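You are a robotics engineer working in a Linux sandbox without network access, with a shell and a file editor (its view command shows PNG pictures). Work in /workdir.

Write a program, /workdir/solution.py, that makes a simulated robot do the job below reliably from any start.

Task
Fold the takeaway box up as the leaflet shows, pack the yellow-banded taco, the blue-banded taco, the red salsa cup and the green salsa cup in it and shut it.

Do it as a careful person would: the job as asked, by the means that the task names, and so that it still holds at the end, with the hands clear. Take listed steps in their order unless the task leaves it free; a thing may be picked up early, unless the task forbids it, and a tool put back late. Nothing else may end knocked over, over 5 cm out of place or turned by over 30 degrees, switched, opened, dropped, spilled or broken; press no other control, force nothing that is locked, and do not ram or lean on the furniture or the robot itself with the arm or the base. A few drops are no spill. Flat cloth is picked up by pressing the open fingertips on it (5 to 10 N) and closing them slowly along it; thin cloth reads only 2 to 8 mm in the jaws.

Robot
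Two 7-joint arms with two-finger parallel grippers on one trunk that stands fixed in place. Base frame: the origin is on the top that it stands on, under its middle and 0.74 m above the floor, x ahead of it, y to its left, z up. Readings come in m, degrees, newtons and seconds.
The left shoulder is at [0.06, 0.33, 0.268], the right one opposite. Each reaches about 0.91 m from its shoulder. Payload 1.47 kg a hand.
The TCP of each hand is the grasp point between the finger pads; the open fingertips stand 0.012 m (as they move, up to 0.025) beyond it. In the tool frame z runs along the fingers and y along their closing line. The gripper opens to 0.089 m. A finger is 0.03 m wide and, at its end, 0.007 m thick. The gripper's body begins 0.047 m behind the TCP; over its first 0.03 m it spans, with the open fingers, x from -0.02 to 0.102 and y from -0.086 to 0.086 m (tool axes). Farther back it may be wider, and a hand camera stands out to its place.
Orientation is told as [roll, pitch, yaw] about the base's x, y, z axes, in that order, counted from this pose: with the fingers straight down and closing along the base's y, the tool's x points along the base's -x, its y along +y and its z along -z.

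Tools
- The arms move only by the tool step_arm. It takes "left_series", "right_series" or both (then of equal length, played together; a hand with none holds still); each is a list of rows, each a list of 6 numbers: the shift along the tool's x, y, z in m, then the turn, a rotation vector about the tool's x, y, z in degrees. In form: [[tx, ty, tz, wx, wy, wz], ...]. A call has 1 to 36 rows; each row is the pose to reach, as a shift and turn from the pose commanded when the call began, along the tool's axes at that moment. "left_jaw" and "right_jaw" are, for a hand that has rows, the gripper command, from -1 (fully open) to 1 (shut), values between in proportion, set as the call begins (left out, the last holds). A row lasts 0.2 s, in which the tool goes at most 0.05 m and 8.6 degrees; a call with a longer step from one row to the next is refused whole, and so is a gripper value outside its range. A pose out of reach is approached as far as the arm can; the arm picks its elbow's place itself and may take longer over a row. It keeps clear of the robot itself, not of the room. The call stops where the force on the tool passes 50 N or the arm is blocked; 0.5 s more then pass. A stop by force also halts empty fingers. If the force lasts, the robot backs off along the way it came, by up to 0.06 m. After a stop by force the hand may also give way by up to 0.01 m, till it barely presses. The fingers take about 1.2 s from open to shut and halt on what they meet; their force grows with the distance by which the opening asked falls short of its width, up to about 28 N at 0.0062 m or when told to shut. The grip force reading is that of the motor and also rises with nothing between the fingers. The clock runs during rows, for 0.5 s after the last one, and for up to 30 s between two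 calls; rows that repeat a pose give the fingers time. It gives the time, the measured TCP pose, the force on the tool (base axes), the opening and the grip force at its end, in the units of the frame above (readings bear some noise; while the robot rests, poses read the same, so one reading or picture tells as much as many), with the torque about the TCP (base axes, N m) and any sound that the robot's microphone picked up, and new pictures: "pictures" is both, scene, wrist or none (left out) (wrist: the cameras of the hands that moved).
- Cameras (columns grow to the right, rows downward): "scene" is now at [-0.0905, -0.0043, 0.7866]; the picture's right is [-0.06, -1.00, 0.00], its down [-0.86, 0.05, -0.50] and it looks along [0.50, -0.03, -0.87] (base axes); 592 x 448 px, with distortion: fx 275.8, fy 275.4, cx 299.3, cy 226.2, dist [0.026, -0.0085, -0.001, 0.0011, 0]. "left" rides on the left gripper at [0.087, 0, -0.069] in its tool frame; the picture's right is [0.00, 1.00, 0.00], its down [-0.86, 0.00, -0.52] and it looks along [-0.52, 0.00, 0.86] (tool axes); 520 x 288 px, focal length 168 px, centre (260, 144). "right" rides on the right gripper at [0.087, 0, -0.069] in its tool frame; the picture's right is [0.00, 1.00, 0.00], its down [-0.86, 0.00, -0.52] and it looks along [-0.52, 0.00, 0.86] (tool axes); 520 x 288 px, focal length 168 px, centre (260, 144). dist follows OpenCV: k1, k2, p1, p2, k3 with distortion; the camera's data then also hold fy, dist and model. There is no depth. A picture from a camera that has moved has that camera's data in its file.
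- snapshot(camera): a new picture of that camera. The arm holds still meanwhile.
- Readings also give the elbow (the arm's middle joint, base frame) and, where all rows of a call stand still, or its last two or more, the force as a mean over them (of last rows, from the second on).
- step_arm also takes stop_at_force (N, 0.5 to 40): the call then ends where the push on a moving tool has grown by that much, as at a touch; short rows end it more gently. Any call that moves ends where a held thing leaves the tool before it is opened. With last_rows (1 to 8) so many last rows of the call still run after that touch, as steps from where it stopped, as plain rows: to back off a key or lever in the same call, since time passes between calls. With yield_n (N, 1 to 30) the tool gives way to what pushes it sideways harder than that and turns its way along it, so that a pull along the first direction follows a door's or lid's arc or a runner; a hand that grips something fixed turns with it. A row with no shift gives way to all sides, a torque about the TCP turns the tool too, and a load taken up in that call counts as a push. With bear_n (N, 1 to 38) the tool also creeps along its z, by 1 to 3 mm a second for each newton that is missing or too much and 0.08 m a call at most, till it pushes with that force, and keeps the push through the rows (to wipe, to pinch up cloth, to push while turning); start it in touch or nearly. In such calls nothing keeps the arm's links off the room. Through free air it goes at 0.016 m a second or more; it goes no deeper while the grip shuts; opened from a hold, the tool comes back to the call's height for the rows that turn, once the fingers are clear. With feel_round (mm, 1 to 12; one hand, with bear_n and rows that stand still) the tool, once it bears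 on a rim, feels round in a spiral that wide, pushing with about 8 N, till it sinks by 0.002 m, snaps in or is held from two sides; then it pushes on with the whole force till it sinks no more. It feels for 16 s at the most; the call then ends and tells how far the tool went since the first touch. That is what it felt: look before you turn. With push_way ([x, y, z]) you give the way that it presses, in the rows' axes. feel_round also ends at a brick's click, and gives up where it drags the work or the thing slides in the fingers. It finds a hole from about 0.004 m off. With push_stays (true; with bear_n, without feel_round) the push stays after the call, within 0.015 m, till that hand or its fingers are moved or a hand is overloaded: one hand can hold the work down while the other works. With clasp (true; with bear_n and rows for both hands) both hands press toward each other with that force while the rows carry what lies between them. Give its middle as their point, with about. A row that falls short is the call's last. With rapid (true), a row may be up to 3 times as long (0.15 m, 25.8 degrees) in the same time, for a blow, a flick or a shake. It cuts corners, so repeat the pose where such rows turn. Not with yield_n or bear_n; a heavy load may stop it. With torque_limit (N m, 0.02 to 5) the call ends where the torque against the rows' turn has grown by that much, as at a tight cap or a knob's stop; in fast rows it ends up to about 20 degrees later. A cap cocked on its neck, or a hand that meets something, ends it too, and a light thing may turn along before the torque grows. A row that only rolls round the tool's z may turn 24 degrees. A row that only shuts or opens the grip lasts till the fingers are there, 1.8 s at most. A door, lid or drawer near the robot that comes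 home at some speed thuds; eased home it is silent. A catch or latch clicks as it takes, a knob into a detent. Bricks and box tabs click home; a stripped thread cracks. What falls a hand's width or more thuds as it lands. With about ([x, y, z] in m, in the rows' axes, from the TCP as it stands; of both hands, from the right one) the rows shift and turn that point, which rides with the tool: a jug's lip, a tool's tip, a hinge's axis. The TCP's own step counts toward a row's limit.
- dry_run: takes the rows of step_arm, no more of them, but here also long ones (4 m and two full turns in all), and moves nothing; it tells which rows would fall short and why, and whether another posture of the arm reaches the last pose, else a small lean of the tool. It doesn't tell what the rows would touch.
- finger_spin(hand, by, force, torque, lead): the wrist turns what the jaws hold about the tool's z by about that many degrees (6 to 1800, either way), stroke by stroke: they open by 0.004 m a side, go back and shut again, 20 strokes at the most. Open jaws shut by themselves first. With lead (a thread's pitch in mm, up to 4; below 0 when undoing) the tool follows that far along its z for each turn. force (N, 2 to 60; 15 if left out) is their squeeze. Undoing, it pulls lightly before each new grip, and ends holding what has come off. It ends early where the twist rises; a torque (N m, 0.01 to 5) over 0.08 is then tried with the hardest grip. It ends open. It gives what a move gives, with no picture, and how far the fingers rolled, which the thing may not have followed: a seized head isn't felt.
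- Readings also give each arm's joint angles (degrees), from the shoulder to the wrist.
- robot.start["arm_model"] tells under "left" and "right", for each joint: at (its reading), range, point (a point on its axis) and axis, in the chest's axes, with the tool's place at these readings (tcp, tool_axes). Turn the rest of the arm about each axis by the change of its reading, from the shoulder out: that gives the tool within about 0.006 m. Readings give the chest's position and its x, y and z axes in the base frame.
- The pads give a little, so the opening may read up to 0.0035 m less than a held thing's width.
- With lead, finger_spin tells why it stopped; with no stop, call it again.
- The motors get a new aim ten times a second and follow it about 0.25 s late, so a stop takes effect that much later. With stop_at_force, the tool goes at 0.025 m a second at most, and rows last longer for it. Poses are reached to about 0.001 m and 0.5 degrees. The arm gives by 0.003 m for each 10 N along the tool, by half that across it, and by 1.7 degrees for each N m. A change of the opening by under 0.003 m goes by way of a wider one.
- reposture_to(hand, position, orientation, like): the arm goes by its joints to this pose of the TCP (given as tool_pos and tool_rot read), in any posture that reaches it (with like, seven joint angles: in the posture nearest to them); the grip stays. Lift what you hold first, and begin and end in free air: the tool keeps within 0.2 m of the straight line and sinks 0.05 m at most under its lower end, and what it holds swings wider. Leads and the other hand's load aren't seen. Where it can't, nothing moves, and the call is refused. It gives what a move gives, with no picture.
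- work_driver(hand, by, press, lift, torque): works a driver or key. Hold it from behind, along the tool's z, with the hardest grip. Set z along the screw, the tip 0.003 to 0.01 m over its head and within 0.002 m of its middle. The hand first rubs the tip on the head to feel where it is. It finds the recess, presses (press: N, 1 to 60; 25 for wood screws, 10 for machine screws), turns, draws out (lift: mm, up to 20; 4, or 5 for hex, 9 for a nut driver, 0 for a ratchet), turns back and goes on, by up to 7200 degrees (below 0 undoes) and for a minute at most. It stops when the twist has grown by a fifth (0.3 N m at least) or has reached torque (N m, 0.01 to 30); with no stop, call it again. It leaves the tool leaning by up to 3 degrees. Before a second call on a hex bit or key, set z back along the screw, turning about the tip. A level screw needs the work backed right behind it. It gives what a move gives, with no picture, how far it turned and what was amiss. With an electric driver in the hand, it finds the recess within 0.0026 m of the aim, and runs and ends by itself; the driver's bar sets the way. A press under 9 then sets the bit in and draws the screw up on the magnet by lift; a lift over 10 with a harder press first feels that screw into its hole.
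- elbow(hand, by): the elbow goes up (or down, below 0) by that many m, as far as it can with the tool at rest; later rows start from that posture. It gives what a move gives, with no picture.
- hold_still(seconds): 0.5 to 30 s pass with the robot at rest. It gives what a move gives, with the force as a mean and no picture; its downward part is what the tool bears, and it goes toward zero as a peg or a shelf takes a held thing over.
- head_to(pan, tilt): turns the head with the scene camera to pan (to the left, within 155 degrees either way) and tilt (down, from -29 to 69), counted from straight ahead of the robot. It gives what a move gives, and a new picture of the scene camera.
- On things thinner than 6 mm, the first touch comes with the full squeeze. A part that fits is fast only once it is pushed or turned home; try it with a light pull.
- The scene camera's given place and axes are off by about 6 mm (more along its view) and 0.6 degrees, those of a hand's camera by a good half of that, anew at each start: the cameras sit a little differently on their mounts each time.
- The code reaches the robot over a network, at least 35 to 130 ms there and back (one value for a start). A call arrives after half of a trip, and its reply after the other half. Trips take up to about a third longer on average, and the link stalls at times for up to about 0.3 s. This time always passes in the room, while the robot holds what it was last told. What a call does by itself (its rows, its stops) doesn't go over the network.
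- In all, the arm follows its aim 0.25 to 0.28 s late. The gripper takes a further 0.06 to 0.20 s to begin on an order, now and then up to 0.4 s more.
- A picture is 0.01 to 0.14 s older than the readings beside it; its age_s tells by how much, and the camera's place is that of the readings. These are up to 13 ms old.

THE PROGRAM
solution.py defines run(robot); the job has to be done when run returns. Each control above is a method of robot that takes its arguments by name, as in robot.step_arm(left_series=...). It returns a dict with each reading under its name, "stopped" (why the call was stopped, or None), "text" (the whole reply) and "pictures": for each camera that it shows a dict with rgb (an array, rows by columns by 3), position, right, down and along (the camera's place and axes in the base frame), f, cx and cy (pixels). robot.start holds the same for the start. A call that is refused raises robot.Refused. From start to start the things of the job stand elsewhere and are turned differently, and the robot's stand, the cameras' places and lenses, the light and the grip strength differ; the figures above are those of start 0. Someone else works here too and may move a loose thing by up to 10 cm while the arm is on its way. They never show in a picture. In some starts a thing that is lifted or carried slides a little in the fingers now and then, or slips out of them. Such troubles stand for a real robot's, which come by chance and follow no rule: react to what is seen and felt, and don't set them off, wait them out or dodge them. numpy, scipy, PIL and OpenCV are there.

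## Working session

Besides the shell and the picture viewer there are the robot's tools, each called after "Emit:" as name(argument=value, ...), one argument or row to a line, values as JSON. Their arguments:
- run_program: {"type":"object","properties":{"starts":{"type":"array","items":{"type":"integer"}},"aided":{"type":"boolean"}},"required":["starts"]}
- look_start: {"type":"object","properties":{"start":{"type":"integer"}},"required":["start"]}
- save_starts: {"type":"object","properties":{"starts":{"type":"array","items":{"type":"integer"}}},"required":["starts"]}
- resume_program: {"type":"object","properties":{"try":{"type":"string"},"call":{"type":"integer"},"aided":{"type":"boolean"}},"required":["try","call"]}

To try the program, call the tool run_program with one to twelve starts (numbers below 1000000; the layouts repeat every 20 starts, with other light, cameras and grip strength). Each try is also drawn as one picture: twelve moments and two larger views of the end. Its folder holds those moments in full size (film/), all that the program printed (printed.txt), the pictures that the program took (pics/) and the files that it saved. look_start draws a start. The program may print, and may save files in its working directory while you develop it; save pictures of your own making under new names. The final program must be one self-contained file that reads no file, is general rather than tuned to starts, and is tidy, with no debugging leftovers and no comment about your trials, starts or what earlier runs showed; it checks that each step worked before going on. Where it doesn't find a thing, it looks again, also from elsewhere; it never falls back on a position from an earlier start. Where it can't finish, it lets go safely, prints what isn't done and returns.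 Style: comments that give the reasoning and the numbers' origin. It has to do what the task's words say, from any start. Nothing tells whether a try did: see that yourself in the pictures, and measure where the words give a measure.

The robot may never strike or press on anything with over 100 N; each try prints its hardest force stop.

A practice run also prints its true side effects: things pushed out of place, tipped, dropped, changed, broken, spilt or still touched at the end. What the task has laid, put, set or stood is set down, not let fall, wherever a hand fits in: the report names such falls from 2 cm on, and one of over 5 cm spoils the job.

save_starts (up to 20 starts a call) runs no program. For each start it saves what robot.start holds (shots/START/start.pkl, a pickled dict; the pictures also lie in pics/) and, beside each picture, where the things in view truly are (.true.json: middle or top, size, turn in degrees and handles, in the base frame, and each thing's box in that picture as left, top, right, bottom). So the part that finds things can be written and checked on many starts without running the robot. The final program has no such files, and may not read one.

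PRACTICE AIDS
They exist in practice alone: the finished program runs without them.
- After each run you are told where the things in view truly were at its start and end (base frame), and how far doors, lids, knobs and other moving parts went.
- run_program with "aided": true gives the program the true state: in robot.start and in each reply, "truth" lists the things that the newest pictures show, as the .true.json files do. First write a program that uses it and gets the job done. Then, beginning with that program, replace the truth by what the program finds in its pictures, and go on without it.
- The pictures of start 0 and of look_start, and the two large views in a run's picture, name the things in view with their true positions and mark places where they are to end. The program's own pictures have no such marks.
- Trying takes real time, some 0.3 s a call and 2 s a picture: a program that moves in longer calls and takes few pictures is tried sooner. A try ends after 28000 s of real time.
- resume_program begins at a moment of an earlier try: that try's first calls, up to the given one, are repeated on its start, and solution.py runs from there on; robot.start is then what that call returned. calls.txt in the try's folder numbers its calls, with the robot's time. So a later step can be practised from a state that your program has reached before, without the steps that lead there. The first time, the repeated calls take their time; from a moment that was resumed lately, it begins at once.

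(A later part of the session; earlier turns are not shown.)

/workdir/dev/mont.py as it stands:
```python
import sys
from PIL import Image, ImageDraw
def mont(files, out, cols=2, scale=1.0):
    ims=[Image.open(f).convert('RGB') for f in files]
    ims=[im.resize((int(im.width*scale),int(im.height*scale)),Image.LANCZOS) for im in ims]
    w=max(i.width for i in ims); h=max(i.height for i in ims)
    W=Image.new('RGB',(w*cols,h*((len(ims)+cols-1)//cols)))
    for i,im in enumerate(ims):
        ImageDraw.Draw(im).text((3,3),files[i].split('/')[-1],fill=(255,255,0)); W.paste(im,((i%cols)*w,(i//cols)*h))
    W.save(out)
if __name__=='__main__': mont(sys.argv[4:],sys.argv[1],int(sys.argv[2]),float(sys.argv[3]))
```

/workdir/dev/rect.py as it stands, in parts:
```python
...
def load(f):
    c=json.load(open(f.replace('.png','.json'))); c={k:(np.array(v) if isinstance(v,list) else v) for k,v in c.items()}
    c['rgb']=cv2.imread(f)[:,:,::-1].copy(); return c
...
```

```bash
cd /workdir; cat dev/plan.py
```

```text
from scipy.spatial import cKDTree
def _fill(outline,step=8.):
    o=np.array(outline,np.float32); g=np.stack(np.meshgrid(*[np.arange(o[:,i].min(),o[:,i].max(),step) for i in (0,1)]),-1).reshape(-1,2)
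    rim=[np.linspace(a,c,int(np.linalg.norm(a-c)/step)+2) for a,c in zip(o,np.roll(o,1,0))]
    g=np.vstack([g[[cv2.pointPolygonTest(o,(float(x),float(y)),False)>0 for x,y in g]]]+rim)
    return np.c_[g,np.zeros(len(g))]/1000
DOTS={n:_fill(v[3]) for n,v in BLANK.items()}
def all_axes(P):
    lean=Rot.from_rotvec(np.c_[-P[:,5],P[:,4],0*P[:,0]],degrees=True)
    return (lean*Rot.from_rotvec(np.outer(P[:,3],[0,0,1]),degrees=True)).as_matrix()@R0
def hand_balls(w):
    t=reach(w); o=[]
    for s in (1,-1): o+=[(0,s*(w/2+.003),t-.012,.015),(0,s*(w/2+.006),t-.04,.016),(0,s*(w/2+.025),-.055,.02),(0,s*.028,-.065,.03)]
    o+=[(0,0,-.11,.05),(-.035,0,-.10,.028),(.092,0,-.086,.026),(.055,0,-.11,.02),(0,0,-.18,.04),(0,0,-.25,.055)]
    return np.array(o)
def balls(h,P,w,load=()):
    B=np.vstack([hand_balls(w)]+list(load)); C=P[:,None,:3]+np.einsum('nij,mj->nmi',all_axes(P),B[:,:3])
    wrist=C[:,13]; root=np.c_[np.tile(shoulder(h),(len(P),1)),np.maximum(wrist[:,2],.27)+.05]
    d=root-wrist; arm=wrist[:,None]+d[:,None]/np.linalg.norm(d,axis=1)[:,None,None]*np.array([.07,.14])[:,None]
    return np.concatenate([C,arm],1),np.r_[B[:,3],.055,.05]
def to_rod(C,a,c):
    a=np.array(a,float); d=np.array(c)-a; t=np.clip((C-a)@d/(d@d),0,1); return np.linalg.norm(C-a-t[...,None]*d,axis=-1)
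class Room:
    def __init__(s,b,h,w,load=(),skip=None):
        T=card_frames(b.ang); s.h,s.w,s.load,s.floor=h,w,load,-.01; k=OTHER[h]
        s.card=cKDTree(np.vstack([p@T[n][0].T+T[n][1] for n,p in DOTS.items()])@b.B.T+b.O)
        C,r=balls(k,b.cmd[k][None],b.last[k+'_width']); things=[np.c_[C[0],r]]
        for n,f in b.food.items():
            if n!=skip: things+=[np.r_[f[:2]+d*cs(f[2]),.013,.024] for d in ((-.032,0,.032) if 'taco' in n else (0,))]
        s.things=np.vstack(things)
    def gaps(s,P):
        C,r=balls(s.h,P,s.w,s.load); wrist=C[:,13]
        d=np.minimum(s.card.query(C,distance_upper_bound=.1)[0],(np.linalg.norm(C[:,:,None]-s.things[:,:3],axis=-1)-s.things[:,3]).min(-1))
        d=np.minimum(d,np.minimum(to_rod(C,(0,0,0),(-.03,0,.8))-.03,to_rod(C,(.045,0,0),(.045,0,.08))-.03))
        d=np.minimum(d,C[...,2]-s.floor)
        for k in HANDS: d[:,:-2]=np.minimum(d[:,:-2],to_rod(C[:,:-2],(*shoulder(k),0),(*shoulder(k),.3))-.072)
        v=wrist-np.r_[shoulder(s.h),.268]; far=np.linalg.norm(v,axis=1)
        roll=np.abs(P[:,3]-np.degrees(np.arctan2(v[:,1],v[:,0]))-180*SIDE[s.h])
        return np.minimum.reduce([(d-r).min(1),far-.215,.66-far,(175-roll)*.002])
def turn_lean(P,sign):
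    P=np.array(P,float); a=np.radians(P[...,3])*sign; x,y=P[...,4].copy(),P[...,5].copy()
    P[...,4],P[...,5]=np.cos(a)*x-np.sin(a)*y,np.sin(a)*x+np.cos(a)*y; return P
def route(room,p,q,laden=False,margin=.022):
    ends=turn_lean([p,q],-1); f=np.linspace(0,1,11)[1:,None]; scale=np.array([1,1,1,.001,.002,.002])
    def paths(V):
        K=np.concatenate([np.broadcast_to(ends[0],(len(V),1,6)),V,np.broadcast_to(ends[1],(len(V),1,6))],1)
        return K,turn_lean((K[:,:-1,None]+np.diff(K,axis=1)[:,:,None]*f).reshape(len(V),-1,6),1)
    def cost(V):
        K,P=paths(V); g=room.gaps(P.reshape(-1,6)).reshape(len(V),-1); legs=np.linalg.norm(np.diff(K,axis=1)*scale,axis=2)
        along=np.repeat(legs,len(f),1)/len(f)+.003
        return (along*(1+(np.maximum(0,margin-g)/.004)**2+laden*15*P[...,2])).sum(1),g
    best=ends[0]+(ends[1]-ends[0])*np.array([[1],[2]])/3; c,g=cost(best[None]); low,gap=c[0],g[0]
    if gap.min()<margin:
        rng=np.random.default_rng(0); mean=best; spread=np.tile([.08,.08,.06,45,*[12*(not laden)]*2],(2,1))
        for i in range(16):
            V=mean+spread*rng.standard_normal((80,2,6)); c,g=cost(V); top=np.argsort(c)[:10]
            mean=V[top].mean(0); spread=.5*spread+.5*V[top].std(0)
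            if c[top[0]]<low: best,low,gap=V[top[0]],c[top[0]],g[top[0]]
    K,P=paths(best[None]); n=[max(1,int(abs(d)/15)+1) for d in np.diff(K[0,:,3])]
    return list(turn_lean(np.vstack([np.linspace(K[0,i],K[0,i+1],m+1)[1:] for i,m in enumerate(n)]),1)),gap.min()
def travel(b,h,q,w=None,load=(),skip=None,**kw):
    b.settle(h); path,gap=route(Room(b,h,max(w or 0,b.last[h+'_width']),load,skip),b.cmd[h],q,len(load)>0)
    if gap<.01: log('tight route',h,gap)
    return b.move(**{h:path},**({} if w is None else W(h,w)),laden=len(load)>0,**kw)
```

```bash
cd /workdir; cat dev/steps.py
```

```text
LEAD=np.array([-.015,0,0])
def hold_down(b,h,x,y,yaw,w,N=25,z=.003,lx=0,ly=0):
    H=lambda zz:b.P([x,y,zz],yaw,lx,ly,w,off=(.015*np.sign(-lx*math.cos(math.radians(yaw))),0,0))
    b.move(**{h:H(z+.004)},**W(h,w),hold=1)
    b.move(**{h:H(z-N*.0003)},v=.005,hold=1); b.st('hold',h)
def pick_worker(b):
    def room(h):
        s=SIDE[h]; w=b.P([.08,.03*s,0],0)[:2]; k=b.P([-.03,.03*s,0],0)[:2]
        def d(p,a,c): t=np.clip((p-a)@(c-a)/((c-a)@(c-a)),0,1); return np.linalg.norm(p-a-t*(c-a))
        return min(d(k,np.array([.06,.33*s]),w),d(w,np.array([.06,-.33*s]),k))
    log('room',room('left'),room('right'))
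    return max(HANDS,key=room)
def front_wall(b,h):
    s=SIDE[h]; k=OTHER[h]; Y=.03*s; go=lambda p,**kw:b.move(**{h:p},**kw)
    b.move(**{k:b.P([-.02,Y,.06],0,-14,w=.089),h:b.P([.145,Y,.05],180*s)},**W(k,.089),**W(h,0))
    hold_down(b,k,-.035,Y,0,.089,N=30,lx=-14)
    Q=lambda x,z,lx=0:b.P([x,Y,z],180*s,lx,off=LEAD)
    def edge(a,pre,below):
        c,s=cs(a); return (.064+.0573*c+.0015*s-pre,.0015+.0573*s-.0015*c-below)
    go(Q(.128,.006),hold=1); go(Q(.128,.0005),v=.003,hold=1); b.st('down',h)
    go(Q(.1213-.009,.0005),v=.004,hold=1); b.st('push',k,h)
    go([Q(*edge(a,.009,-.0005)) for a in range(4,25,4)],hold=1,pictures='wrist'); b.st('stroke1',k,h)
    go([Q(.13,.024),Q(.13,.006)],v=.01,hold=1,pictures='wrist'); b.st('rel',h)
    go(Q(.128,.0005),v=.003,hold=1)
    go(Q(.1213-.006,.0005),v=.004,hold=1); b.st('push',k,h)
    go([Q(*edge(a,.006,.003)) for a in range(8,41,4)],hold=1,pictures='wrist'); b.st('stroke2',k,h)
    go([Q(*edge(a,np.interp(a,[40,80],[.006,.003]),np.interp(a,[40,80],[.003,.010])),np.interp(a,[40,100],[0,21])) for a in range(48,89,8)],hold=1,pictures='wrist'); b.st('stroke2',k,h)
    def face(a,r=.047):
        c,s=cs(a); return (.064+r*c+.0015*s,.0015+r*s-.0015*c,np.interp(a,[40,100],[0,21]))
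    go([Q(*face(a)) for a in range(96,161,8)],hold=2,pictures='wrist'); b.st('over',k,h)
    press(b,h)
    go([Q(*face(a)) for a in range(150,69,-20)]+[Q(.11,.08)],hold=2,pictures='wrist'); b.st('rel',k,h)
def park(h): return np.array([.33,.25*SIDE[h],.18,90*SIDE[h],0,0])
def carry(b,h,xc,yc):
    s=SIDE[h]; k=OTHER[h]; go=lambda p,**kw:b.move(**{h:p},**kw)
    b.move(**{k:[b.P([-.03,.03*s,.1],0,-14,w=.089),park(k)]})
    G=lambda z:b.P([.065,.035*s,z],90*s)
    go(G(.08),**W(h,.04)); go(G(.03),hold=1); go(G(.03),**W(h,0),hold=5); b.st('pinch',h)
    O0=b.O.copy(); a0=b.a; path=[]
    for f in np.linspace(0,1,11)[1:]:
        b.O=O0+(np.array([xc,yc,0])-O0)*f; b.a=a0*(1-f); path.append(G(.03))
    go(path,v=.015,hold=1); b.st('moved',h)
    go(G(.03),**W(h,.04),hold=3); go(G(.15),pictures='both'); b.st('up',h)
def bear(b,k,want):
    for i in range(5):
        e=b.force(k)-want
        if np.abs(e).max()<2.5 or MOCK: break
        d=e*.00042
        if b.force(k)[2]<5: d[:2]=0
        p=b.cmd[k].copy(); p[:3]+=b.B@np.clip(d,-.006,.006); b.move(**{k:p},hold=2)
    b.st(f'bear{i}',k)
def press(b,h,N=24,seconds=12):
    b.st('press',h); b.last=b.r.hold_still(seconds=seconds); b.move(**{h:b.cmd[h]},pictures='wrist'); b.st('held',h)
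def lifted(p,dz): return p+[0,0,dz,0,0,0]
def hold(b,k,p,N=20):
    d=unit([.06-p[0],.33*SIDE[k]-p[1]])*.00015*N
    b.move(**{k:lifted(p,.005)},hold=1); b.move(**{k:p+[*d,-N*.00033,0,0,0]},v=.005,hold=1); b.st('hold',k)
    assert MOCK or b.meas(k)[0][2]<p[2]+.005
    bear(b,k,(0,0,N))
def unhold(b,k,then):
    p=b.pose(k); b.move(**{k:[p,lifted(p,.004)]},v=.006); b.move(**{k:[lifted(p,.05)]+then})
def look(b,**kw):
    O=b.O.copy(); b.move(**(kw or {'left':b.cmd['left']}),pictures='both'); b.st('look'); b.frame(); assert np.linalg.norm(O-b.O)<.02
def lid_edge(a,r=.170):
    c,sn=cs(a); return np.array((-.064-r*c-.0015*sn,.0015+r*sn-.0015*c))
def lid_finger(b,s,x,z,y=.116,lx=0,d=.0045): return b.P([x,y*s,z],265*s,lx,0,off=(0,s*d,0))
def shift(b,h,xc,yc):
    s=SIDE[h]; go=lambda p,**kw:b.move(**{h:p},**kw)
    G=lambda z:b.P([.065,.02*s,z],270*s)
    go(G(.08),**W(h,.04)); go(G(.03),hold=1); go(G(.03),**W(h,0),hold=5); b.st('pinch',h)
    O0=b.O.copy(); a0=b.a; path=[]
    for f in np.linspace(0,1,5)[1:]:
        b.O=O0+(np.array([xc,yc,0])-O0)*f; b.a=a0*(1-f); path.append(G(.03))
    go(path,v=.015,hold=1)
    go(G(.03),**W(h,.04),hold=3); go(G(.10),pictures='both'); b.st('up',h)
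def crease_back(b,h,xc,yc):
    s=SIDE[h]; k=OTHER[h]; go=lambda p,**kw:b.move(**{h:p},**kw)
    def G(a,z=.025):
        c,sn=cs(a); lean=.42*a; cl,sl=cs(lean)
        return b.P([-.064+.1285*c-z*sl,.045*s,.128*sn+z*cl],270*s,-lean,0)
    go(G(0,.09),**W(h,.04)); go(G(0),hold=1); go(G(0),**W(h,0),hold=5); b.st('pinch',h)
    O0=b.O.copy(); a0=b.a; path=[]
    for f in np.linspace(0,1,9)[1:]:
        b.O=O0+(np.array([xc,yc,0])-O0)*f; b.a=a0*(1-f); path.append(G(0))
    go(path,v=.015)
    H=lambda z:b.P([-.1,-.05*s,z+.004],-270*s,0,-16*s)
    b.move(**{k:[H(.12),H(.03)]},**W(k,0)); hold(b,k,H(.003),16)
    go([G(a) for a in range(6,31,6)],hold=1,pictures='both'); b.st('lift',k,h)
    go([G(a) for a in range(36,61,6)],hold=12,pictures='both'); b.st('lift',k,h)
    go([G(a) for a in range(50,19,-10)],hold=1,pictures='both'); b.st('back',k,h)
    unhold(b,k,[b.P([-.06,-.2*s,.16],-265*s)])
    go([G(a) for a in (12,6,0)],hold=1,pictures='both'); b.st('down',k,h)
    go(G(0),**W(h,.04),hold=3); go(G(0,.1),pictures='both'); b.st('up',h)
def back_wall(b,h):
    s=SIDE[h]; k=OTHER[h]; go=lambda p,**kw:b.move(**{h:p},**kw)
    def Q(x,z,y=.116,lx=0): return b.P([x,y*s,z],265*s,lx,-s*np.interp(x,[-.2,-.15],[4,0]),off=(0,s*.0045,0))
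    H=lambda r:b.P([-.02,-s*(.1563+r*cs(62)[0]),.0015+r*cs(62)[1]],-180*s,0,-28*s)
    b.move(**{k:[H(.13),H(.08)],h:[Q(-.22,.17,.15),Q(-.255,.07)]},**W(h,0),**W(k,.04))
    b.move(**{k:H(.028)},hold=1); b.move(**{k:H(.028)},**W(k,0),hold=5); b.move(**{k:lifted(H(.028),-.002)},hold=1); b.st('pinch',k); look(b)
    def face(a,r):
        c,sn=cs(a); return (-.064-r*c-.0015*sn,.0015+r*sn-.0015*c)
    go([Q(-.25,.03)]+[Q(*(lid_edge(a)-[.0095,.025])) for a in range(18,91,6)],hold=1,pictures='both'); b.st('edge',h)
    go([Q(*face(a,r),lx=l) for a,r,l in ((90,.14,0),(98,.14,-4),(106,.14,-8),(114,.135,-12),(122,.125,-15),(128,.11,-15))],hold=1); b.st('face',h)
    go([Q(*face(a,r),y,l) for a,r,y,l in ((128,.10,.06,-15),(130,.085,.04,-15),(132,.07,.04,-15),(134,.057,.04,-12),(138,.047,.04,-8),(146,.047,.04,-4),(154,.047,.04,0),(158,.047,.04,0))],hold=2,pictures='both'); b.st('over',k,h)
    press(b,h)
    go([Q(*face(a,r),.04,l) for a,r,l in ((140,.05,-5),(130,.07,-12),(120,.11,-15),(105,.16,-15))]+[Q(-.11,.2,.06,-10),Q(-.11,.2,.2),Q(0,.15,.24)],hold=2,pictures='both'); b.st('rel',k,h)
    b.move(**{k:b.cmd[k]},**W(k,.04),hold=3); b.move(**{k:lifted(b.cmd[k],0)+(H(.12)-H(.028))},pictures='both'); b.st('free')
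def side_pose(b,s,u,z,lean,x=.06,lx=15,w=0.): return b.P([x,(.0983-u)*s,z],180*s,lx,lean*s,w,off=(0,-s*w/2,0))
def wait_pose(b,h): return side_pose(b,SIDE[h],-.15,.08,35)
def crease_top(b,h):
    s=SIDE[h]; k=OTHER[h]; go=lambda p,**kw:b.move(**{h:p},**kw)
    H=lambda z,y=.112:b.P([-.003,y*s,z],-180*s,0,-30*s,off=(0,s*.0045,0))
    b.move(**{k:[H(.09,0),H(.03)],h:wait_pose(b,h)},**W(k,0),**W(h,0))
    hold(b,k,H(.003),18); look(b)
    def arc(f):
        c,sn=cs(f); return side_pose(b,s,-.0615-.044*c-.005*sn,.0015+.044*sn-.005*c,50,.058)
    go([side_pose(b,s,-.15,-.02,50,.058),side_pose(b,s,-.105,-.02,50,.058)],v=.025,hold=1,pictures='wrist'); b.st('under',k,h)
    go([arc(f) for f in range(-10,116,8)],hold=12,pictures='both'); b.st('creased',k,h)
    go([arc(f) for f in range(100,39,-15)]+[side_pose(b,s,-.14,.03,50),wait_pose(b,h)],hold=1,pictures='both'); b.st('rel',k,h)
    unhold(b,k,[H(.1,0)])
def base_pose(b,k,z): return b.P([-.011,.047*SIDE[k],z+.0036],270*SIDE[k],13,14*SIDE[k],off=(0,0,0))
def fold_ear(b,h,f,top):
    s=SIDE[h]; go=lambda p,**kw:b.move(**{h:p},**kw)
    def at(a,d=.037,z=.031):
        ca,sa=cs(a); p=[f*(.064-d*sa+.006*ca),s*(.095+d*ca+.006*sa),z]
        if f>0: return b.P(p,270*s,0,8*s,off=(-.015,0,0))
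        return b.P(p,np.interp(a,[70,130],[270,215])*s,np.interp(a,[25,70,130],[0,28,24]),np.interp(a,[-72,-50,35,80,120],[38,31,30,10,0])*s,off=(-.015,0,0))
    go([at(0,.10,.12),at(-50,.12,.09),at(-72,.07,.07),at(-72,.07)],**W(h,0))
    go([at(-55,.045)]+[at(a) for a in np.linspace(-35,top,15)],hold=2,pictures='both'); b.st('ear',h)
    go([at(a) for a in np.linspace(top,75,5)]+[at(65,.045,.035),at(65,.06,.09)],hold=1,pictures='both'); b.st('rel',h)
def fold_side(b,h):
    s=SIDE[h]; k=OTHER[h]; go=lambda p,**kw:b.move(**{h:p},**kw)
    Q=lambda u,z,lean,w=0.:side_pose(b,s,u,z,lean,.008,9,w)
    def arc(a):
        c,sn=cs(a); return side_pose(b,s,-.048*c-.005*sn,.0015+.048*sn-.005*c,np.interp(a,[20,80],[55,46]),.058)
    go([wait_pose(b,h),side_pose(b,s,-.14,-.018,55,.058),side_pose(b,s,-.052,-.018,55,.058)],**W(h,0),v=.025,hold=1)
    go([arc(a) for a in range(-6,91,8)],hold=8,pictures='both'); b.st('up',k,h)
    w=.046
    go([arc(a) for a in (70,50)]+[Q(-.07,.035,46)],hold=1,pictures='both'); b.st('rel',h)
    go([Q(-.085,.038,46,w)],**W(h,w),hold=2)
    go([Q(-.002,.038,46,w)],v=.015,hold=1)
    go([Q(-.002,.036,30,w),Q(-.002,.033,15,w),Q(-.002,.031,0,w)],w=4,hold=1,pictures='both'); b.st('down',k,h)
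    for w,z in ((.033,.024),(.02,.02)): go([Q(-.002,z,0,w)],**W(h,w),hold=3)
    go([Q(-.0015,.02,0,.01)],**W(h,0),hold=6,pictures='both'); b.st('pinch',k,h)
    go([Q(-.0015,.02,0,.01)],**W(h,.03),hold=3); go([Q(-.0015,.085,0,.01)])
    T=lambda z:b.P([-.003,.0935*s,z],180*s,9,0)
    go(T(.072),**W(h,0),hold=3); go(T(.056),v=.003,hold=2,pictures='both'); b.st('press',k,h)
    go([T(.09),wait_pose(b,h)],pictures='both'); b.st('rel',k,h); log('clicks',b.clicks)
def take_base(b,k):
    h=OTHER[k]
    b.move(**{k:[b.P([.03,.17*SIDE[k],.16],270*SIDE[k],13,14*SIDE[k]),base_pose(b,k,.11)+[.02,0,0,0,0,0],base_pose(b,k,.03)]},**W(k,0)); hold(b,k,base_pose(b,k,.003))
def leave_base(b,k,then): unhold(b,k,[base_pose(b,k,.11)+[.02,0,0,0,0,0]]+then)
def relocate(b,h,xc,yc):
    s=SIDE[h]; go=lambda p,**kw:b.move(**{h:p},**kw)
    G=lambda z:b.P([.0,.095*s,z],180*s,9,0)
    go(G(.10),**W(h,.04)); go(G(.035),hold=1); go(G(.035),**W(h,0),hold=5); b.st('pinch',h)
    O0=b.O.copy(); a0=b.a; path=[]
    for f in np.linspace(0,1,5)[1:]:
        b.O=O0+(np.array([xc,yc,0])-O0)*f; b.a=a0*(1-f); path.append(G(.035))
    go(path,v=.015,hold=1)
    go(G(.035),**W(h,.04),hold=3); go(G(.12),pictures='both'); b.st('up',h)
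def shoulder(h): return np.array([.06,.33*SIDE[h]])
def azimuth(h,p):
    d=p[:2]-shoulder(h); return math.degrees(math.atan2(d[1],d[0]))
def grasp_pose(h,xy,z,cam,beta,gamma,w):
    az=azimuth(h,np.array(xy)); mid=az+180*SIDE[h]; yaw=mid+(cam+180-mid+180)%360-180
    p=np.r_[0,0,0,yaw,beta*cs(cam)+gamma*cs(cam+90)]; p[:3]=np.r_[xy,z]-axes(p)[:,2]*reach(w); return p
def in_reach(b,h,path):
    p0=b.cmd[h]; Ra=axes(p0)
    rows=[list(Ra.T@(p-p0)[:3])+list(Rot.from_matrix(Ra.T@axes(p)).as_rotvec(degrees=True)) for p in path]
    if MOCK: return True
    r=b.r.dry_run(**{h+'_series':rows}); ok='fall short' not in r['text']
    if not ok: log('  dry',r['text'][:130])
    return ok
def grasps(b,h,name,z,w):
    f=b.food[name]; taco='taco' in name; out=[]
    for cam in (f[2],f[2]+180) if taco else range(0,360,15):
        for beta in (12,20,28):
            for gamma in ((0,-8,8,-15,15) if taco else (0,)):
                out.append((cam,beta,gamma,grasp_pose(h,f[:2],z+.02*math.sin(math.radians(abs(gamma))),cam,beta,gamma,w)))
    room=Room(b,h,w+.024,skip=name); P=np.array([o[3] for o in out]); room.floor=-.1
    gap=np.minimum(room.gaps(P),room.gaps(P+[0,0,.09,0,0,0]))
    cost=[beta+2*abs(gamma)+2000*max(0,.03-g)+.05*abs(p[3]-180*SIDE[h]) for (cam,beta,gamma,p),g in zip(out,gap)]
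    return [(cost[i],*out[i]) for i in np.argsort(cost)]
def fetch(b,h,name,x,y):
    s=SIDE[h]; go=lambda p,**kw:b.move(**{h:p},**kw); taco='taco' in name
    w=.039 if taco else .045; z=.009 if taco else .011
    for cost,cam,beta,gamma,p in grasps(b,h,name,z,w)[:8]:
        path,gap=route(Room(b,h,w+.024),b.cmd[h],lifted(p,.09))
        if in_reach(b,h,path+[p]): break
    log('grasp',name,cost,cam,beta,gamma,gap)
    go(path,**W(h,w+.024),hold=1,pictures='both'); b.st('hover',h)
    go(p,v=.03,hold=1); go(p,**W(h,0),hold=4); b.st('grip',h); log(b.last[h+'_grasp_force'])
    go(lifted(p,.035),v=.02,hold=3,laden=True,pictures='wrist'); b.st('lift',h); log(b.th[name]['centre'],b.th[name]['yaw'],b.th[name]['tilt'])
    dz=p[2]+axes(p)[2,2]*reach(w)+.003; c=axes(p).T@(np.r_[b.food[name][:2]*0+(p[:3]+axes(p)[:,2]*reach(w))[:2],.014]-p[:3])
    load=[np.r_[c+d*axes(p).T@np.r_[cs(cam),0],.02] for d in ((-.035,0,.035) if taco else (0,))]
    D=lambda yy,up:b.P([x,yy,dz+up],180*s,beta,gamma,w)
    travel(b,h,D(y,.08),load=load,skip=name,v=.03,hold=1,pictures='both'); b.st('over',h)
    go(D(y,.001),v=.015,hold=1,laden=True); b.st('down',h)
    go(D(y,.001),**W(h,w+.007),hold=3); b.st('open',h)
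    go([D(y,.11)],v=.03,pictures='both'); b.st('out',h); show_food(b)
    if MOCK: b.food[name]=np.r_[b.O[:2]+[x,y],0]
def show_food(b): log([(n[:3],np.round(b.B.T@(b.th[n]['centre']-b.O)*1000).tolist(),b.th[n]['yaw'],b.th[n]['tilt']) for n in b.food])
def push_tacos(b,h):
    s=SIDE[h]; go=lambda p,**kw:b.move(**{h:p},**kw)
    Q=lambda y,z:b.P([-.004,y,z],180*s,12,0)
    go(Q(.05,.11),**W(h,0)); go(Q(.05,.012),v=.03); go(Q(.0085,.012),v=.008,hold=1); b.st('push',h)
    go([Q(.02,.012),Q(.02,.11)],v=.03,pictures='both'); b.st('out',h); show_food(b)
def rest_pose(b,h): return b.P([.04,.24*SIDE[h],.13],180*SIDE[h],10,10*SIDE[h])
```

Emit:
resume_program(
  try="048_start9",
  call=152,
  aided=true,
)

```text
start 9: the program ran to its end; ended at 440 s after 42 calls; force stops 0; side effects: order taco0 broken; order taco1 broken; picture: runs/050_start9/film.png
truly, at the start (base frame, m): takeaway box middle [0.252, 0.03, 0.002], turned 53.0 degrees; yellow-banded taco middle [0.269, -0.341, 0.014], turned 116.0 degrees; takeaway box inside top [0.248, 0.032, 0.003], turned 53.0 degrees; blue-banded taco middle [0.076, -0.187, 0.014], turned 151.0 degrees; red salsa cup middle [0.239, 0.415, 0.015], turned 137.0 degrees; green salsa cup middle [0.327, 0.348, 0.015], turned 154.0 degrees; takeaway box front wall middle [0.326, -0.026, 0.002], turned to 0.0 degrees (shut 90.0, open 0.0); takeaway box right front ear middle [0.399, 0.074, 0.002], turned to -0.0 degrees (shut 90.0, open 0.0); takeaway box right inner wall middle [0.367, 0.183, 0.002], turned to 0.0 degrees (shut 90.0, open 0.0); takeaway box left front ear middle [0.251, -0.124, 0.002], turned to -0.0 degrees (shut 90.0, open 0.0); takeaway box right wall top middle [0.348, 0.158, 0.002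], turned to 0.0 degrees (shut 90.0, open 0.0); takeaway box right outer wall middle [0.328, 0.132, 0.002], turned to 0.0 degrees (shut 90.0, open 0.0); takeaway box right back ear middle [0.252, 0.184, 0.002], turned to 0.0 degrees (shut 90.0, open 0.0); takeaway box right lid wing middle [0.168, 0.228, 0.002], turned to 0.0 degrees (shut 90.0, open 0.0); takeaway box left outer wall middle [0.175, -0.072, 0.002], turned to 0.0 degrees (shut 90.0, open 0.0); takeaway box left wall top middle [0.156, -0.098, 0.002], turned to 0.0 degrees (shut 90.0, open 0.0)
truly, at the end (base frame, m): takeaway box middle [0.33, -0.001, 0.002], turned 90.0 degrees; yellow-banded taco middle [0.327, -0.047, 0.017], turned 180.0 degrees; takeaway box inside top [0.326, -0.001, 0.003], turned 90.0 degrees; blue-banded taco middle [0.327, -0.02, 0.017], turned 0.0 degrees; red salsa cup middle [0.299, 0.039, 0.018], turned 136.0 degrees; green salsa cup middle [0.35, 0.039, 0.018], turned 154.0 degrees; takeaway box right wall top middle [0.33, 0.094, 0.06], turned to 85.7 degrees (shut 90.0, open 0.0); takeaway box lid middle [0.256, -0.001, 0.122], turned to 0.6 degrees (shut 90.0, open 0.0); takeaway box right lid wing middle [0.256, 0.107, 0.123], turned to 0.0 degrees (shut 90.0, open 0.0); takeaway box right front ear middle [0.368, 0.094, 0.032], turned to 89.5 degrees (shut 90.0, open 0.0); takeaway box tuck flap middle [0.249, -0.001, 0.209], turned to 0.0 degrees (shut 90.0, open 0.0); takeaway box right inner wall middle [0.33, 0.09, 0.032], turned to 93.5 degrees (shut 90.0, open 0.0); takeaway box front wall middle [0.397, -0.001, 0.03], turned to 84.8 degrees (shut 90.0, open 0.0); takeaway box right outer wall middle [0.33, 0.097, 0.031], turned to 89.5 degrees (shut 90.0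, open 0.0); takeaway box right back ear middle [0.292, 0.094, 0.032], turned to 89.5 degrees (shut 90.0, open 0.0); takeaway box back wall middle [0.263, -0.001, 0.031], turned to 84.8 degrees (shut 90.0, open 0.0)
truly, parts that move: takeaway box front wall turns from 90 (shut) to 0 (open) degrees: 0 at the start, 0 to 84.8 on the way, 84.8 at the end; takeaway box right front ear turns from 90 (shut) to 0 (open) degrees: -0 at the start, -0 to 89.5 on the way, 89.5 at the end; takeaway box right inner wall turns from 90 (shut) to 0 (open) degrees: 0 at the start, 0 to 93.5 on the way, 93.5 at the end; takeaway box left front ear turns from 90 (shut) to 0 (open) degrees: -0 at the start, -0 to 89.5 on the way, 89.5 at the end; takeaway box right wall top turns from 90 (shut) to 0 (open) degrees: 0 at the start, 0 to 85.7 on the way, 85.7 at the end; takeaway box right outer wall turns from 90 (shut) to 0 (open) degrees: 0 at the start, 0 to 89.5 on the way, 89.5 at the end; takeaway box right back ear turns from 90 (shut) to 0 (open) degrees: 0 at the start, 0 to 89.5 on the way, 89.5 at the end; takeaway box right lid wing turns from 90 (shut) to 0 (open) degrees: 0 at the start, 0 to 0 on the way, 0 at the end
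```

```bash
cd /workdir; cat $(ls -d runs/* | tail -1)/log.txt | cut -c1-230
```

```text
grasp yellow-banded taco 20.6682 296.0 12 0 0.0466
hover t350.8 R[-62.8,-340.6,103.4] F[-0.2,0.1,-0.6] w63 e39 BE-=90 LW-=1 WT-=80 L=1 FE+=90 IW+=94 OW+=90 WT+=86 box=[(0.33,-0.001,0.002,90.0,0)]
grip t354.4 R[-62.9,-339.4,9.9] F[-0.3,-0.2,1.2] w29 e42 
27.6
lift t355.9 R[-62.0,-337.9,44.1] F[-0.2,-0.0,-0.6] w28 e40 BE-=90 LW-=1 OW-=90 L=1 FE+=90 IW+=94 OW+=90 WT+=86 box=[(0.33,-0.001,0.002,90.0,0)]
[0.269, -0.34, 0.048] 116.0 0
over t362.5 R[-4.4,-44.8,90.8] F[0.8,0.0,0.0] w27 e45 BW=85 FW=85 BE-=90 FE-=90 IW-=99 LW-=1 OW-=90 WT-=80 L=1 box=[(0.33,-0.001,0.002,90.0,0)]
down t364.5 R[-4.4,-45.7,12.8] F[0.8,-2.5,5.9] w27 e43 
open t366.7 R[-4.0,-45.7,14.5] F[-0.0,0.2,0.2] w46 e43 
out t368.1 R[-4.0,-45.9,122.1] F[-0.7,0.2,0.4] w46 e46 BW=85 FW=85 BE-=90 FE-=90 IW-=99 LW-=1 OW-=90 WT-=80 L=1 box=[(0.33,-0.001,0.002,90.0,0)]
[('yel', [-3.0, -46.0, 17.0], 180.0, 0), ('blu', [-254.0, -186.0, 14.0], 151.0, 0), ('red', [-91.0, 416.0, 15.0], 137.0, 0), ('gre', [-3.0, 349.0, 15.0], 154.0, 0)]
grasp blue-banded taco 70.4562 151.0 28 0 0.0215
hover t375.6 R[-254.8,-184.8,102.9] F[0.4,-0.1,-0.4] w64 e46 BW=85 FW=85 BE-=90 LW-=1 WT-=80 L=1 FE+=90 OW+=90 WT+=86 box=[(0.33,-0.001,0.002,90.0,0)]
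grip t379.4 R[-254.1,-188.0,7.5] F[-0.2,-0.1,0.9] w28 e51 
27.3
lift t380.9 R[-253.1,-187.4,43.1] F[0.2,-0.3,-0.2] w27 e48 BW=85 FW=85 BE-=90 LW-=1 WT-=80 L=1 FE+=90 OW+=90 WT+=86 box=[(0.33,-0.001,0.002,90.0,0)]
[0.076, -0.188, 0.05] 151.0 0
over t389.2 R[-5.2,10.0,89.3] F[0.9,0.1,-0.1] w26 e45 BW=85 FW=85 IW-=99 WT-=80 L=1 FE+=90 IW+=94 OW+=90 WT+=86 box=[(0.33,-0.001,0.002,90.0,0)]
down t391.2 R[-3.8,9.8,10.4] F[-0.1,0.5,-0.4] w26 e42 
open t393.0 R[-2.9,9.8,11.9] F[-0.0,-0.1,0.2] w46 e42 
out t394.4 R[-2.5,8.3,120.6] F[0.5,0.1,0.7] w46 e47 BW=85 FW=85 WT-=80 L=1 FE+=90 IW+=94 OW+=90 WT+=86 box=[(0.33,-0.001,0.002,90.0,0)]
[('yel', [-3.0, -46.0, 17.0], 180.0, 0), ('blu', [-3.0, 10.0, 17.0], 0.0, 0), ('red', [-91.0, 416.0, 15.0], 137.0, 0), ('gre', [-3.0, 349.0, 15.0], 154.0, 0)]
push t399.2 R[-3.6,8.3,10.3] F[-0.4,-0.3,0.3] w0 e47 
out t400.8 R[-3.7,20.5,108.1] F[0.5,-0.8,0.6] w0 e50 BW=85 FW=85 WT-=80 L=1 FE+=90 IW+=94 OW+=90 WT+=86 box=[(0.33,-0.001,0.002,90.0,0)]
[('yel', [-3.0, -46.0, 17.0], 180.0, 0), ('blu', [-3.0, -19.0, 17.0], 0.0, 0), ('red', [-91.0, 416.0, 15.0], 137.0, 0), ('gre', [-3.0, 349.0, 15.0], 154.0, 0)]
grasp red salsa cup 12.0 0 12 0 0.0549
hover t405.5 L[-88.8,413.8,106.2] F[-0.2,0.5,-0.4] w68 e29 BW=85 FW=85 FE-=90 IW-=99 LW-=1 OW-=90 WT-=80 L=1 box=[(0.33,-0.001,0.002,90.0,0)]
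grip t409.0 L[-89.4,413.8,11.8] F[0.1,0.2,0.3] w45 e27 
27.4
lift t410.6 L[-89.6,413.2,46.6] F[-0.2,-0.3,0.2] w45 e28 BW=85 FW=85 FE-=90 IW-=99 LW-=1 OW-=90 WT-=80 L=1 box=[(0.33,-0.001,0.002,90.0,0)]
[0.238, 0.412, 0.05] 137.0 0
over t416.5 L[-30.0,40.3,94.9] F[0.7,-0.1,0.6] w45 e36 BW=85 FW=85 WT-=80 L=1 FE+=90 IW+=94 OW+=90 WT+=86 box=[(0.33,-0.001,0.002,90.0,0)]
down t418.5 L[-28.9,39.6,15.0] F[-0.9,-0.7,-0.1] w45 e34 
open t420.1 L[-28.8,39.6,15.8] F[-0.2,-0.0,0.1] w52 e34 
out t421.5 L[-28.8,40.3,126.7] F[0.6,0.5,-0.7] w52 e37 BW=85 FW=85 LW-=1 L=1 FE+=90 IW+=94 OW+=90 WT+=86 box=[(0.33,-0.001,0.002,90.0,0)]
[('yel', [-3.0, -46.0, 17.0], 180.0, 0), ('blu', [-3.0, -19.0, 17.0], 0.0, 0), ('red', [-31.0, 40.0, 18.0], 136.0, 0), ('gre', [-3.0, 349.0, 15.0], 154.0, 0)]
grasp green salsa cup 12.0 0 12 0 0.0227
hover t424.2 L[-1.7,347.2,105.6] F[1.2,-1.0,-0.4] w69 e29 FE-=90 IW-=99 LW-=1 OW-=90 WT-=80 L=1 FE+=90 OW+=90 WT+=86 box=[(0.33,-0.001,0.002,90.0,0)]
grip t427.8 L[-2.1,346.1,13.0] F[0.1,-0.1,-0.0] w44 e25 
27.2
lift t429.3 L[-1.8,347.0,48.4] F[-0.2,0.0,0.4] w44 e27 FE-=90 IW-=99 LW-=1 OW-=90 WT-=80 FE+=90 IW+=94 OW+=90 WT+=86 box=[(0.33,-0.001,0.002,90.0,0)]
[0.328, 0.346, 0.05] 154.0 0
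over t435.3 L[21.3,40.9,95.9] F[-0.5,0.3,-0.7] w44 e32 BW=85 FW=85 WT-=80 L=1 FE+=90 IW+=94 OW+=90 WT+=86 box=[(0.33,-0.001,0.002,90.0,0)]
down t437.3 L[20.9,40.2,16.9] F[0.0,-0.3,0.1] w44 e29 
open t438.9 L[21.2,40.2,18.1] F[0.1,0.1,-0.1] w52 e29 
out t440.3 L[20.4,40.1,125.5] F[0.7,-0.3,-0.5] w52 e33 BW=85 FW=85 WT-=80 L=1 FE+=90 IW+=94 OW+=90 WT+=86 box=[(0.33,-0.001,0.002,90.0,0)]
[('yel', [-3.0, -46.0, 17.0], 180.0, 0), ('blu', [-3.0, -19.0, 17.0], 0.0, 0), ('red', [-31.0, 40.0, 18.0], 136.0, 0), ('gre', [20.0, 40.0, 18.0], 154.0, 0)]
```

View /workdir/runs/050_start9/film.png

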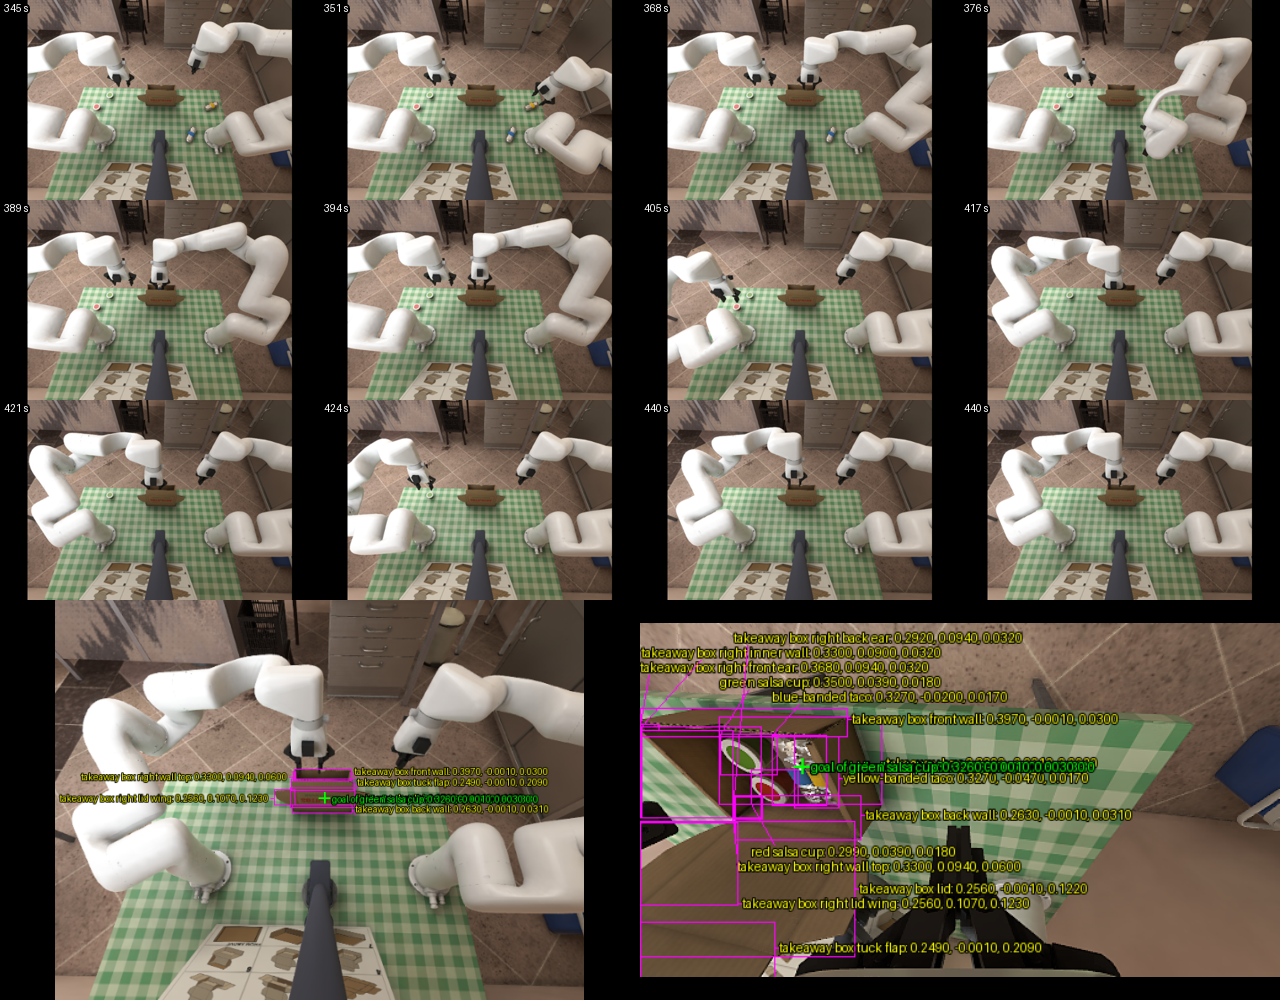

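```bash
cd /workdir; ls runs/050_start9 runs/050_start9/pics | head -70; cat runs/050_start9/printed.txt | head; python3 - <<E
import json,glob
for s in range(20):
    d={}
    for f in glob.glob(f'shots/{s}/pics/*.true.json'):
        j=json.load(open(f)); 
        for t in (j if isinstance(j,list) else j.get('things',j)):
            if t['name'].endswith(('taco','cup')): d[t['name'][:3]]=t['size']
    print(s,d)
E
```

```text
runs/050_start9:
calls.txt
film
film.png
log.txt
pics
printed.txt
solution.py

runs/050_start9/pics:
195_left.json
195_left.png
198_right.json
198_right.png
198_scene.json
198_scene.png
201_right.json
201_right.png
202_right.json
202_right.png
202_scene.json
202_scene.png
205_right.json
205_right.png
205_scene.json
205_scene.png
207_right.json
207_right.png
207_scene.json
207_scene.png
210_right.json
210_right.png
211_right.json
211_right.png
211_scene.json
211_scene.png
214_right.json
214_right.png
214_scene.json
214_scene.png
218_right.json
218_right.png
218_scene.json
218_scene.png
221_left.json
221_left.png
221_scene.json
221_scene.png
224_left.json
224_left.png
225_left.json
225_left.png
225_scene.json
225_scene.png
228_left.json
228_left.png
228_scene.json
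228_scene.png
230_left.json
230_left.png
230_scene.json
230_scene.png
233_left.json
233_left.png
234_left.json
234_left.png
234_scene.json
234_scene.png
237_left.json
237_left.png
0 {'yel': [0.104, 0.039, 0.028], 'blu': [0.104, 0.039, 0.028], 'red': [0.046, 0.044, 0.03], 'gre': [0.046, 0.044, 0.03]}
1 {'yel': [0.104, 0.039, 0.028], 'blu': [0.104, 0.039, 0.028], 'gre': [0.046, 0.044, 0.03]}
2 {'yel': [0.104, 0.039, 0.028], 'blu': [0.104, 0.039, 0.028], 'red': [0.046, 0.044, 0.03], 'gre': [0.046, 0.044, 0.03]}
3 {'yel': [0.104, 0.039, 0.028], 'blu': [0.104, 0.039, 0.028], 'red': [0.046, 0.044, 0.03]}
4 {'yel': [0.104, 0.039, 0.028], 'blu': [0.104, 0.039, 0.028], 'red': [0.046, 0.044, 0.03]}
5 {'yel': [0.104, 0.039, 0.028], 'blu': [0.104, 0.039, 0.028], 'red': [0.046, 0.044, 0.03], 'gre': [0.046, 0.044, 0.03]}
6 {'yel': [0.104, 0.039, 0.028], 'blu': [0.104, 0.039, 0.028], 'red': [0.046, 0.044, 0.03], 'gre': [0.046, 0.044, 0.03]}
7 {'yel': [0.104, 0.039, 0.028], 'blu': [0.104, 0.039, 0.028], 'red': [0.046, 0.044, 0.03], 'gre': [0.046, 0.044, 0.03]}
8 {'yel': [0.104, 0.039, 0.028], 'blu': [0.104, 0.039, 0.028], 'red': [0.046, 0.044, 0.03]}
9 {'yel': [0.104, 0.039, 0.028], 'blu': [0.104, 0.039, 0.028], 'red': [0.046, 0.044, 0.03], 'gre': [0.046, 0.044, 0.03]}
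10 {'yel': [0.104, 0.039, 0.028], 'blu': [0.104, 0.039, 0.028], 'red': [0.046, 0.044, 0.03], 'gre': [0.046, 0.044, 0.03]}
11 {'yel': [0.104, 0.039, 0.028], 'blu': [0.104, 0.039, 0.028], 'red': [0.046, 0.044, 0.03], 'gre': [0.046, 0.044, 0.03]}
12 {'yel': [0.104, 0.039, 0.028], 'blu': [0.104, 0.039, 0.028], 'red': [0.046, 0.044, 0.03], 'gre': [0.046, 0.044, 0.03]}
13 {'yel': [0.104, 0.039, 0.028], 'blu': [0.104, 0.039, 0.028], 'red': [0.046, 0.044, 0.03], 'gre': [0.046, 0.044, 0.03]}
14 {'yel': [0.104, 0.039, 0.028], 'blu': [0.104, 0.039, 0.028], 'red': [0.046, 0.044, 0.03], 'gre': [0.046, 0.044, 0.03]}
15 {'yel': [0.104, 0.039, 0.028], 'blu': [0.104, 0.039, 0.028], 'red': [0.046, 0.044, 0.03], 'gre': [0.046, 0.044, 0.03]}
16 {'yel': [0.104, 0.039, 0.028], 'blu': [0.104, 0.039, 0.028], 'red': [0.046, 0.044, 0.03]}
17 {'yel': [0.104, 0.039, 0.028], 'blu': [0.104, 0.039, 0.028], 'red': [0.046, 0.044, 0.03], 'gre': [0.046, 0.044, 0.03]}
18 {'yel': [0.104, 0.039, 0.028], 'blu': [0.104, 0.039, 0.028], 'red': [0.046, 0.044, 0.03], 'gre': [0.046, 0.044, 0.03]}
19 {'yel': [0.104, 0.039, 0.028], 'blu': [0.104, 0.039, 0.028], 'red': [0.046, 0.044, 0.03], 'gre': [0.046, 0.044, 0.03]}
```

```bash
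cd /workdir; python3 dev/mont.py /tmp/m.png 2 1.6 runs/050_start9/pics/{198_right,201_right,207_right,218_right,221_left,237_left}.png
```

```text
(no output)
```

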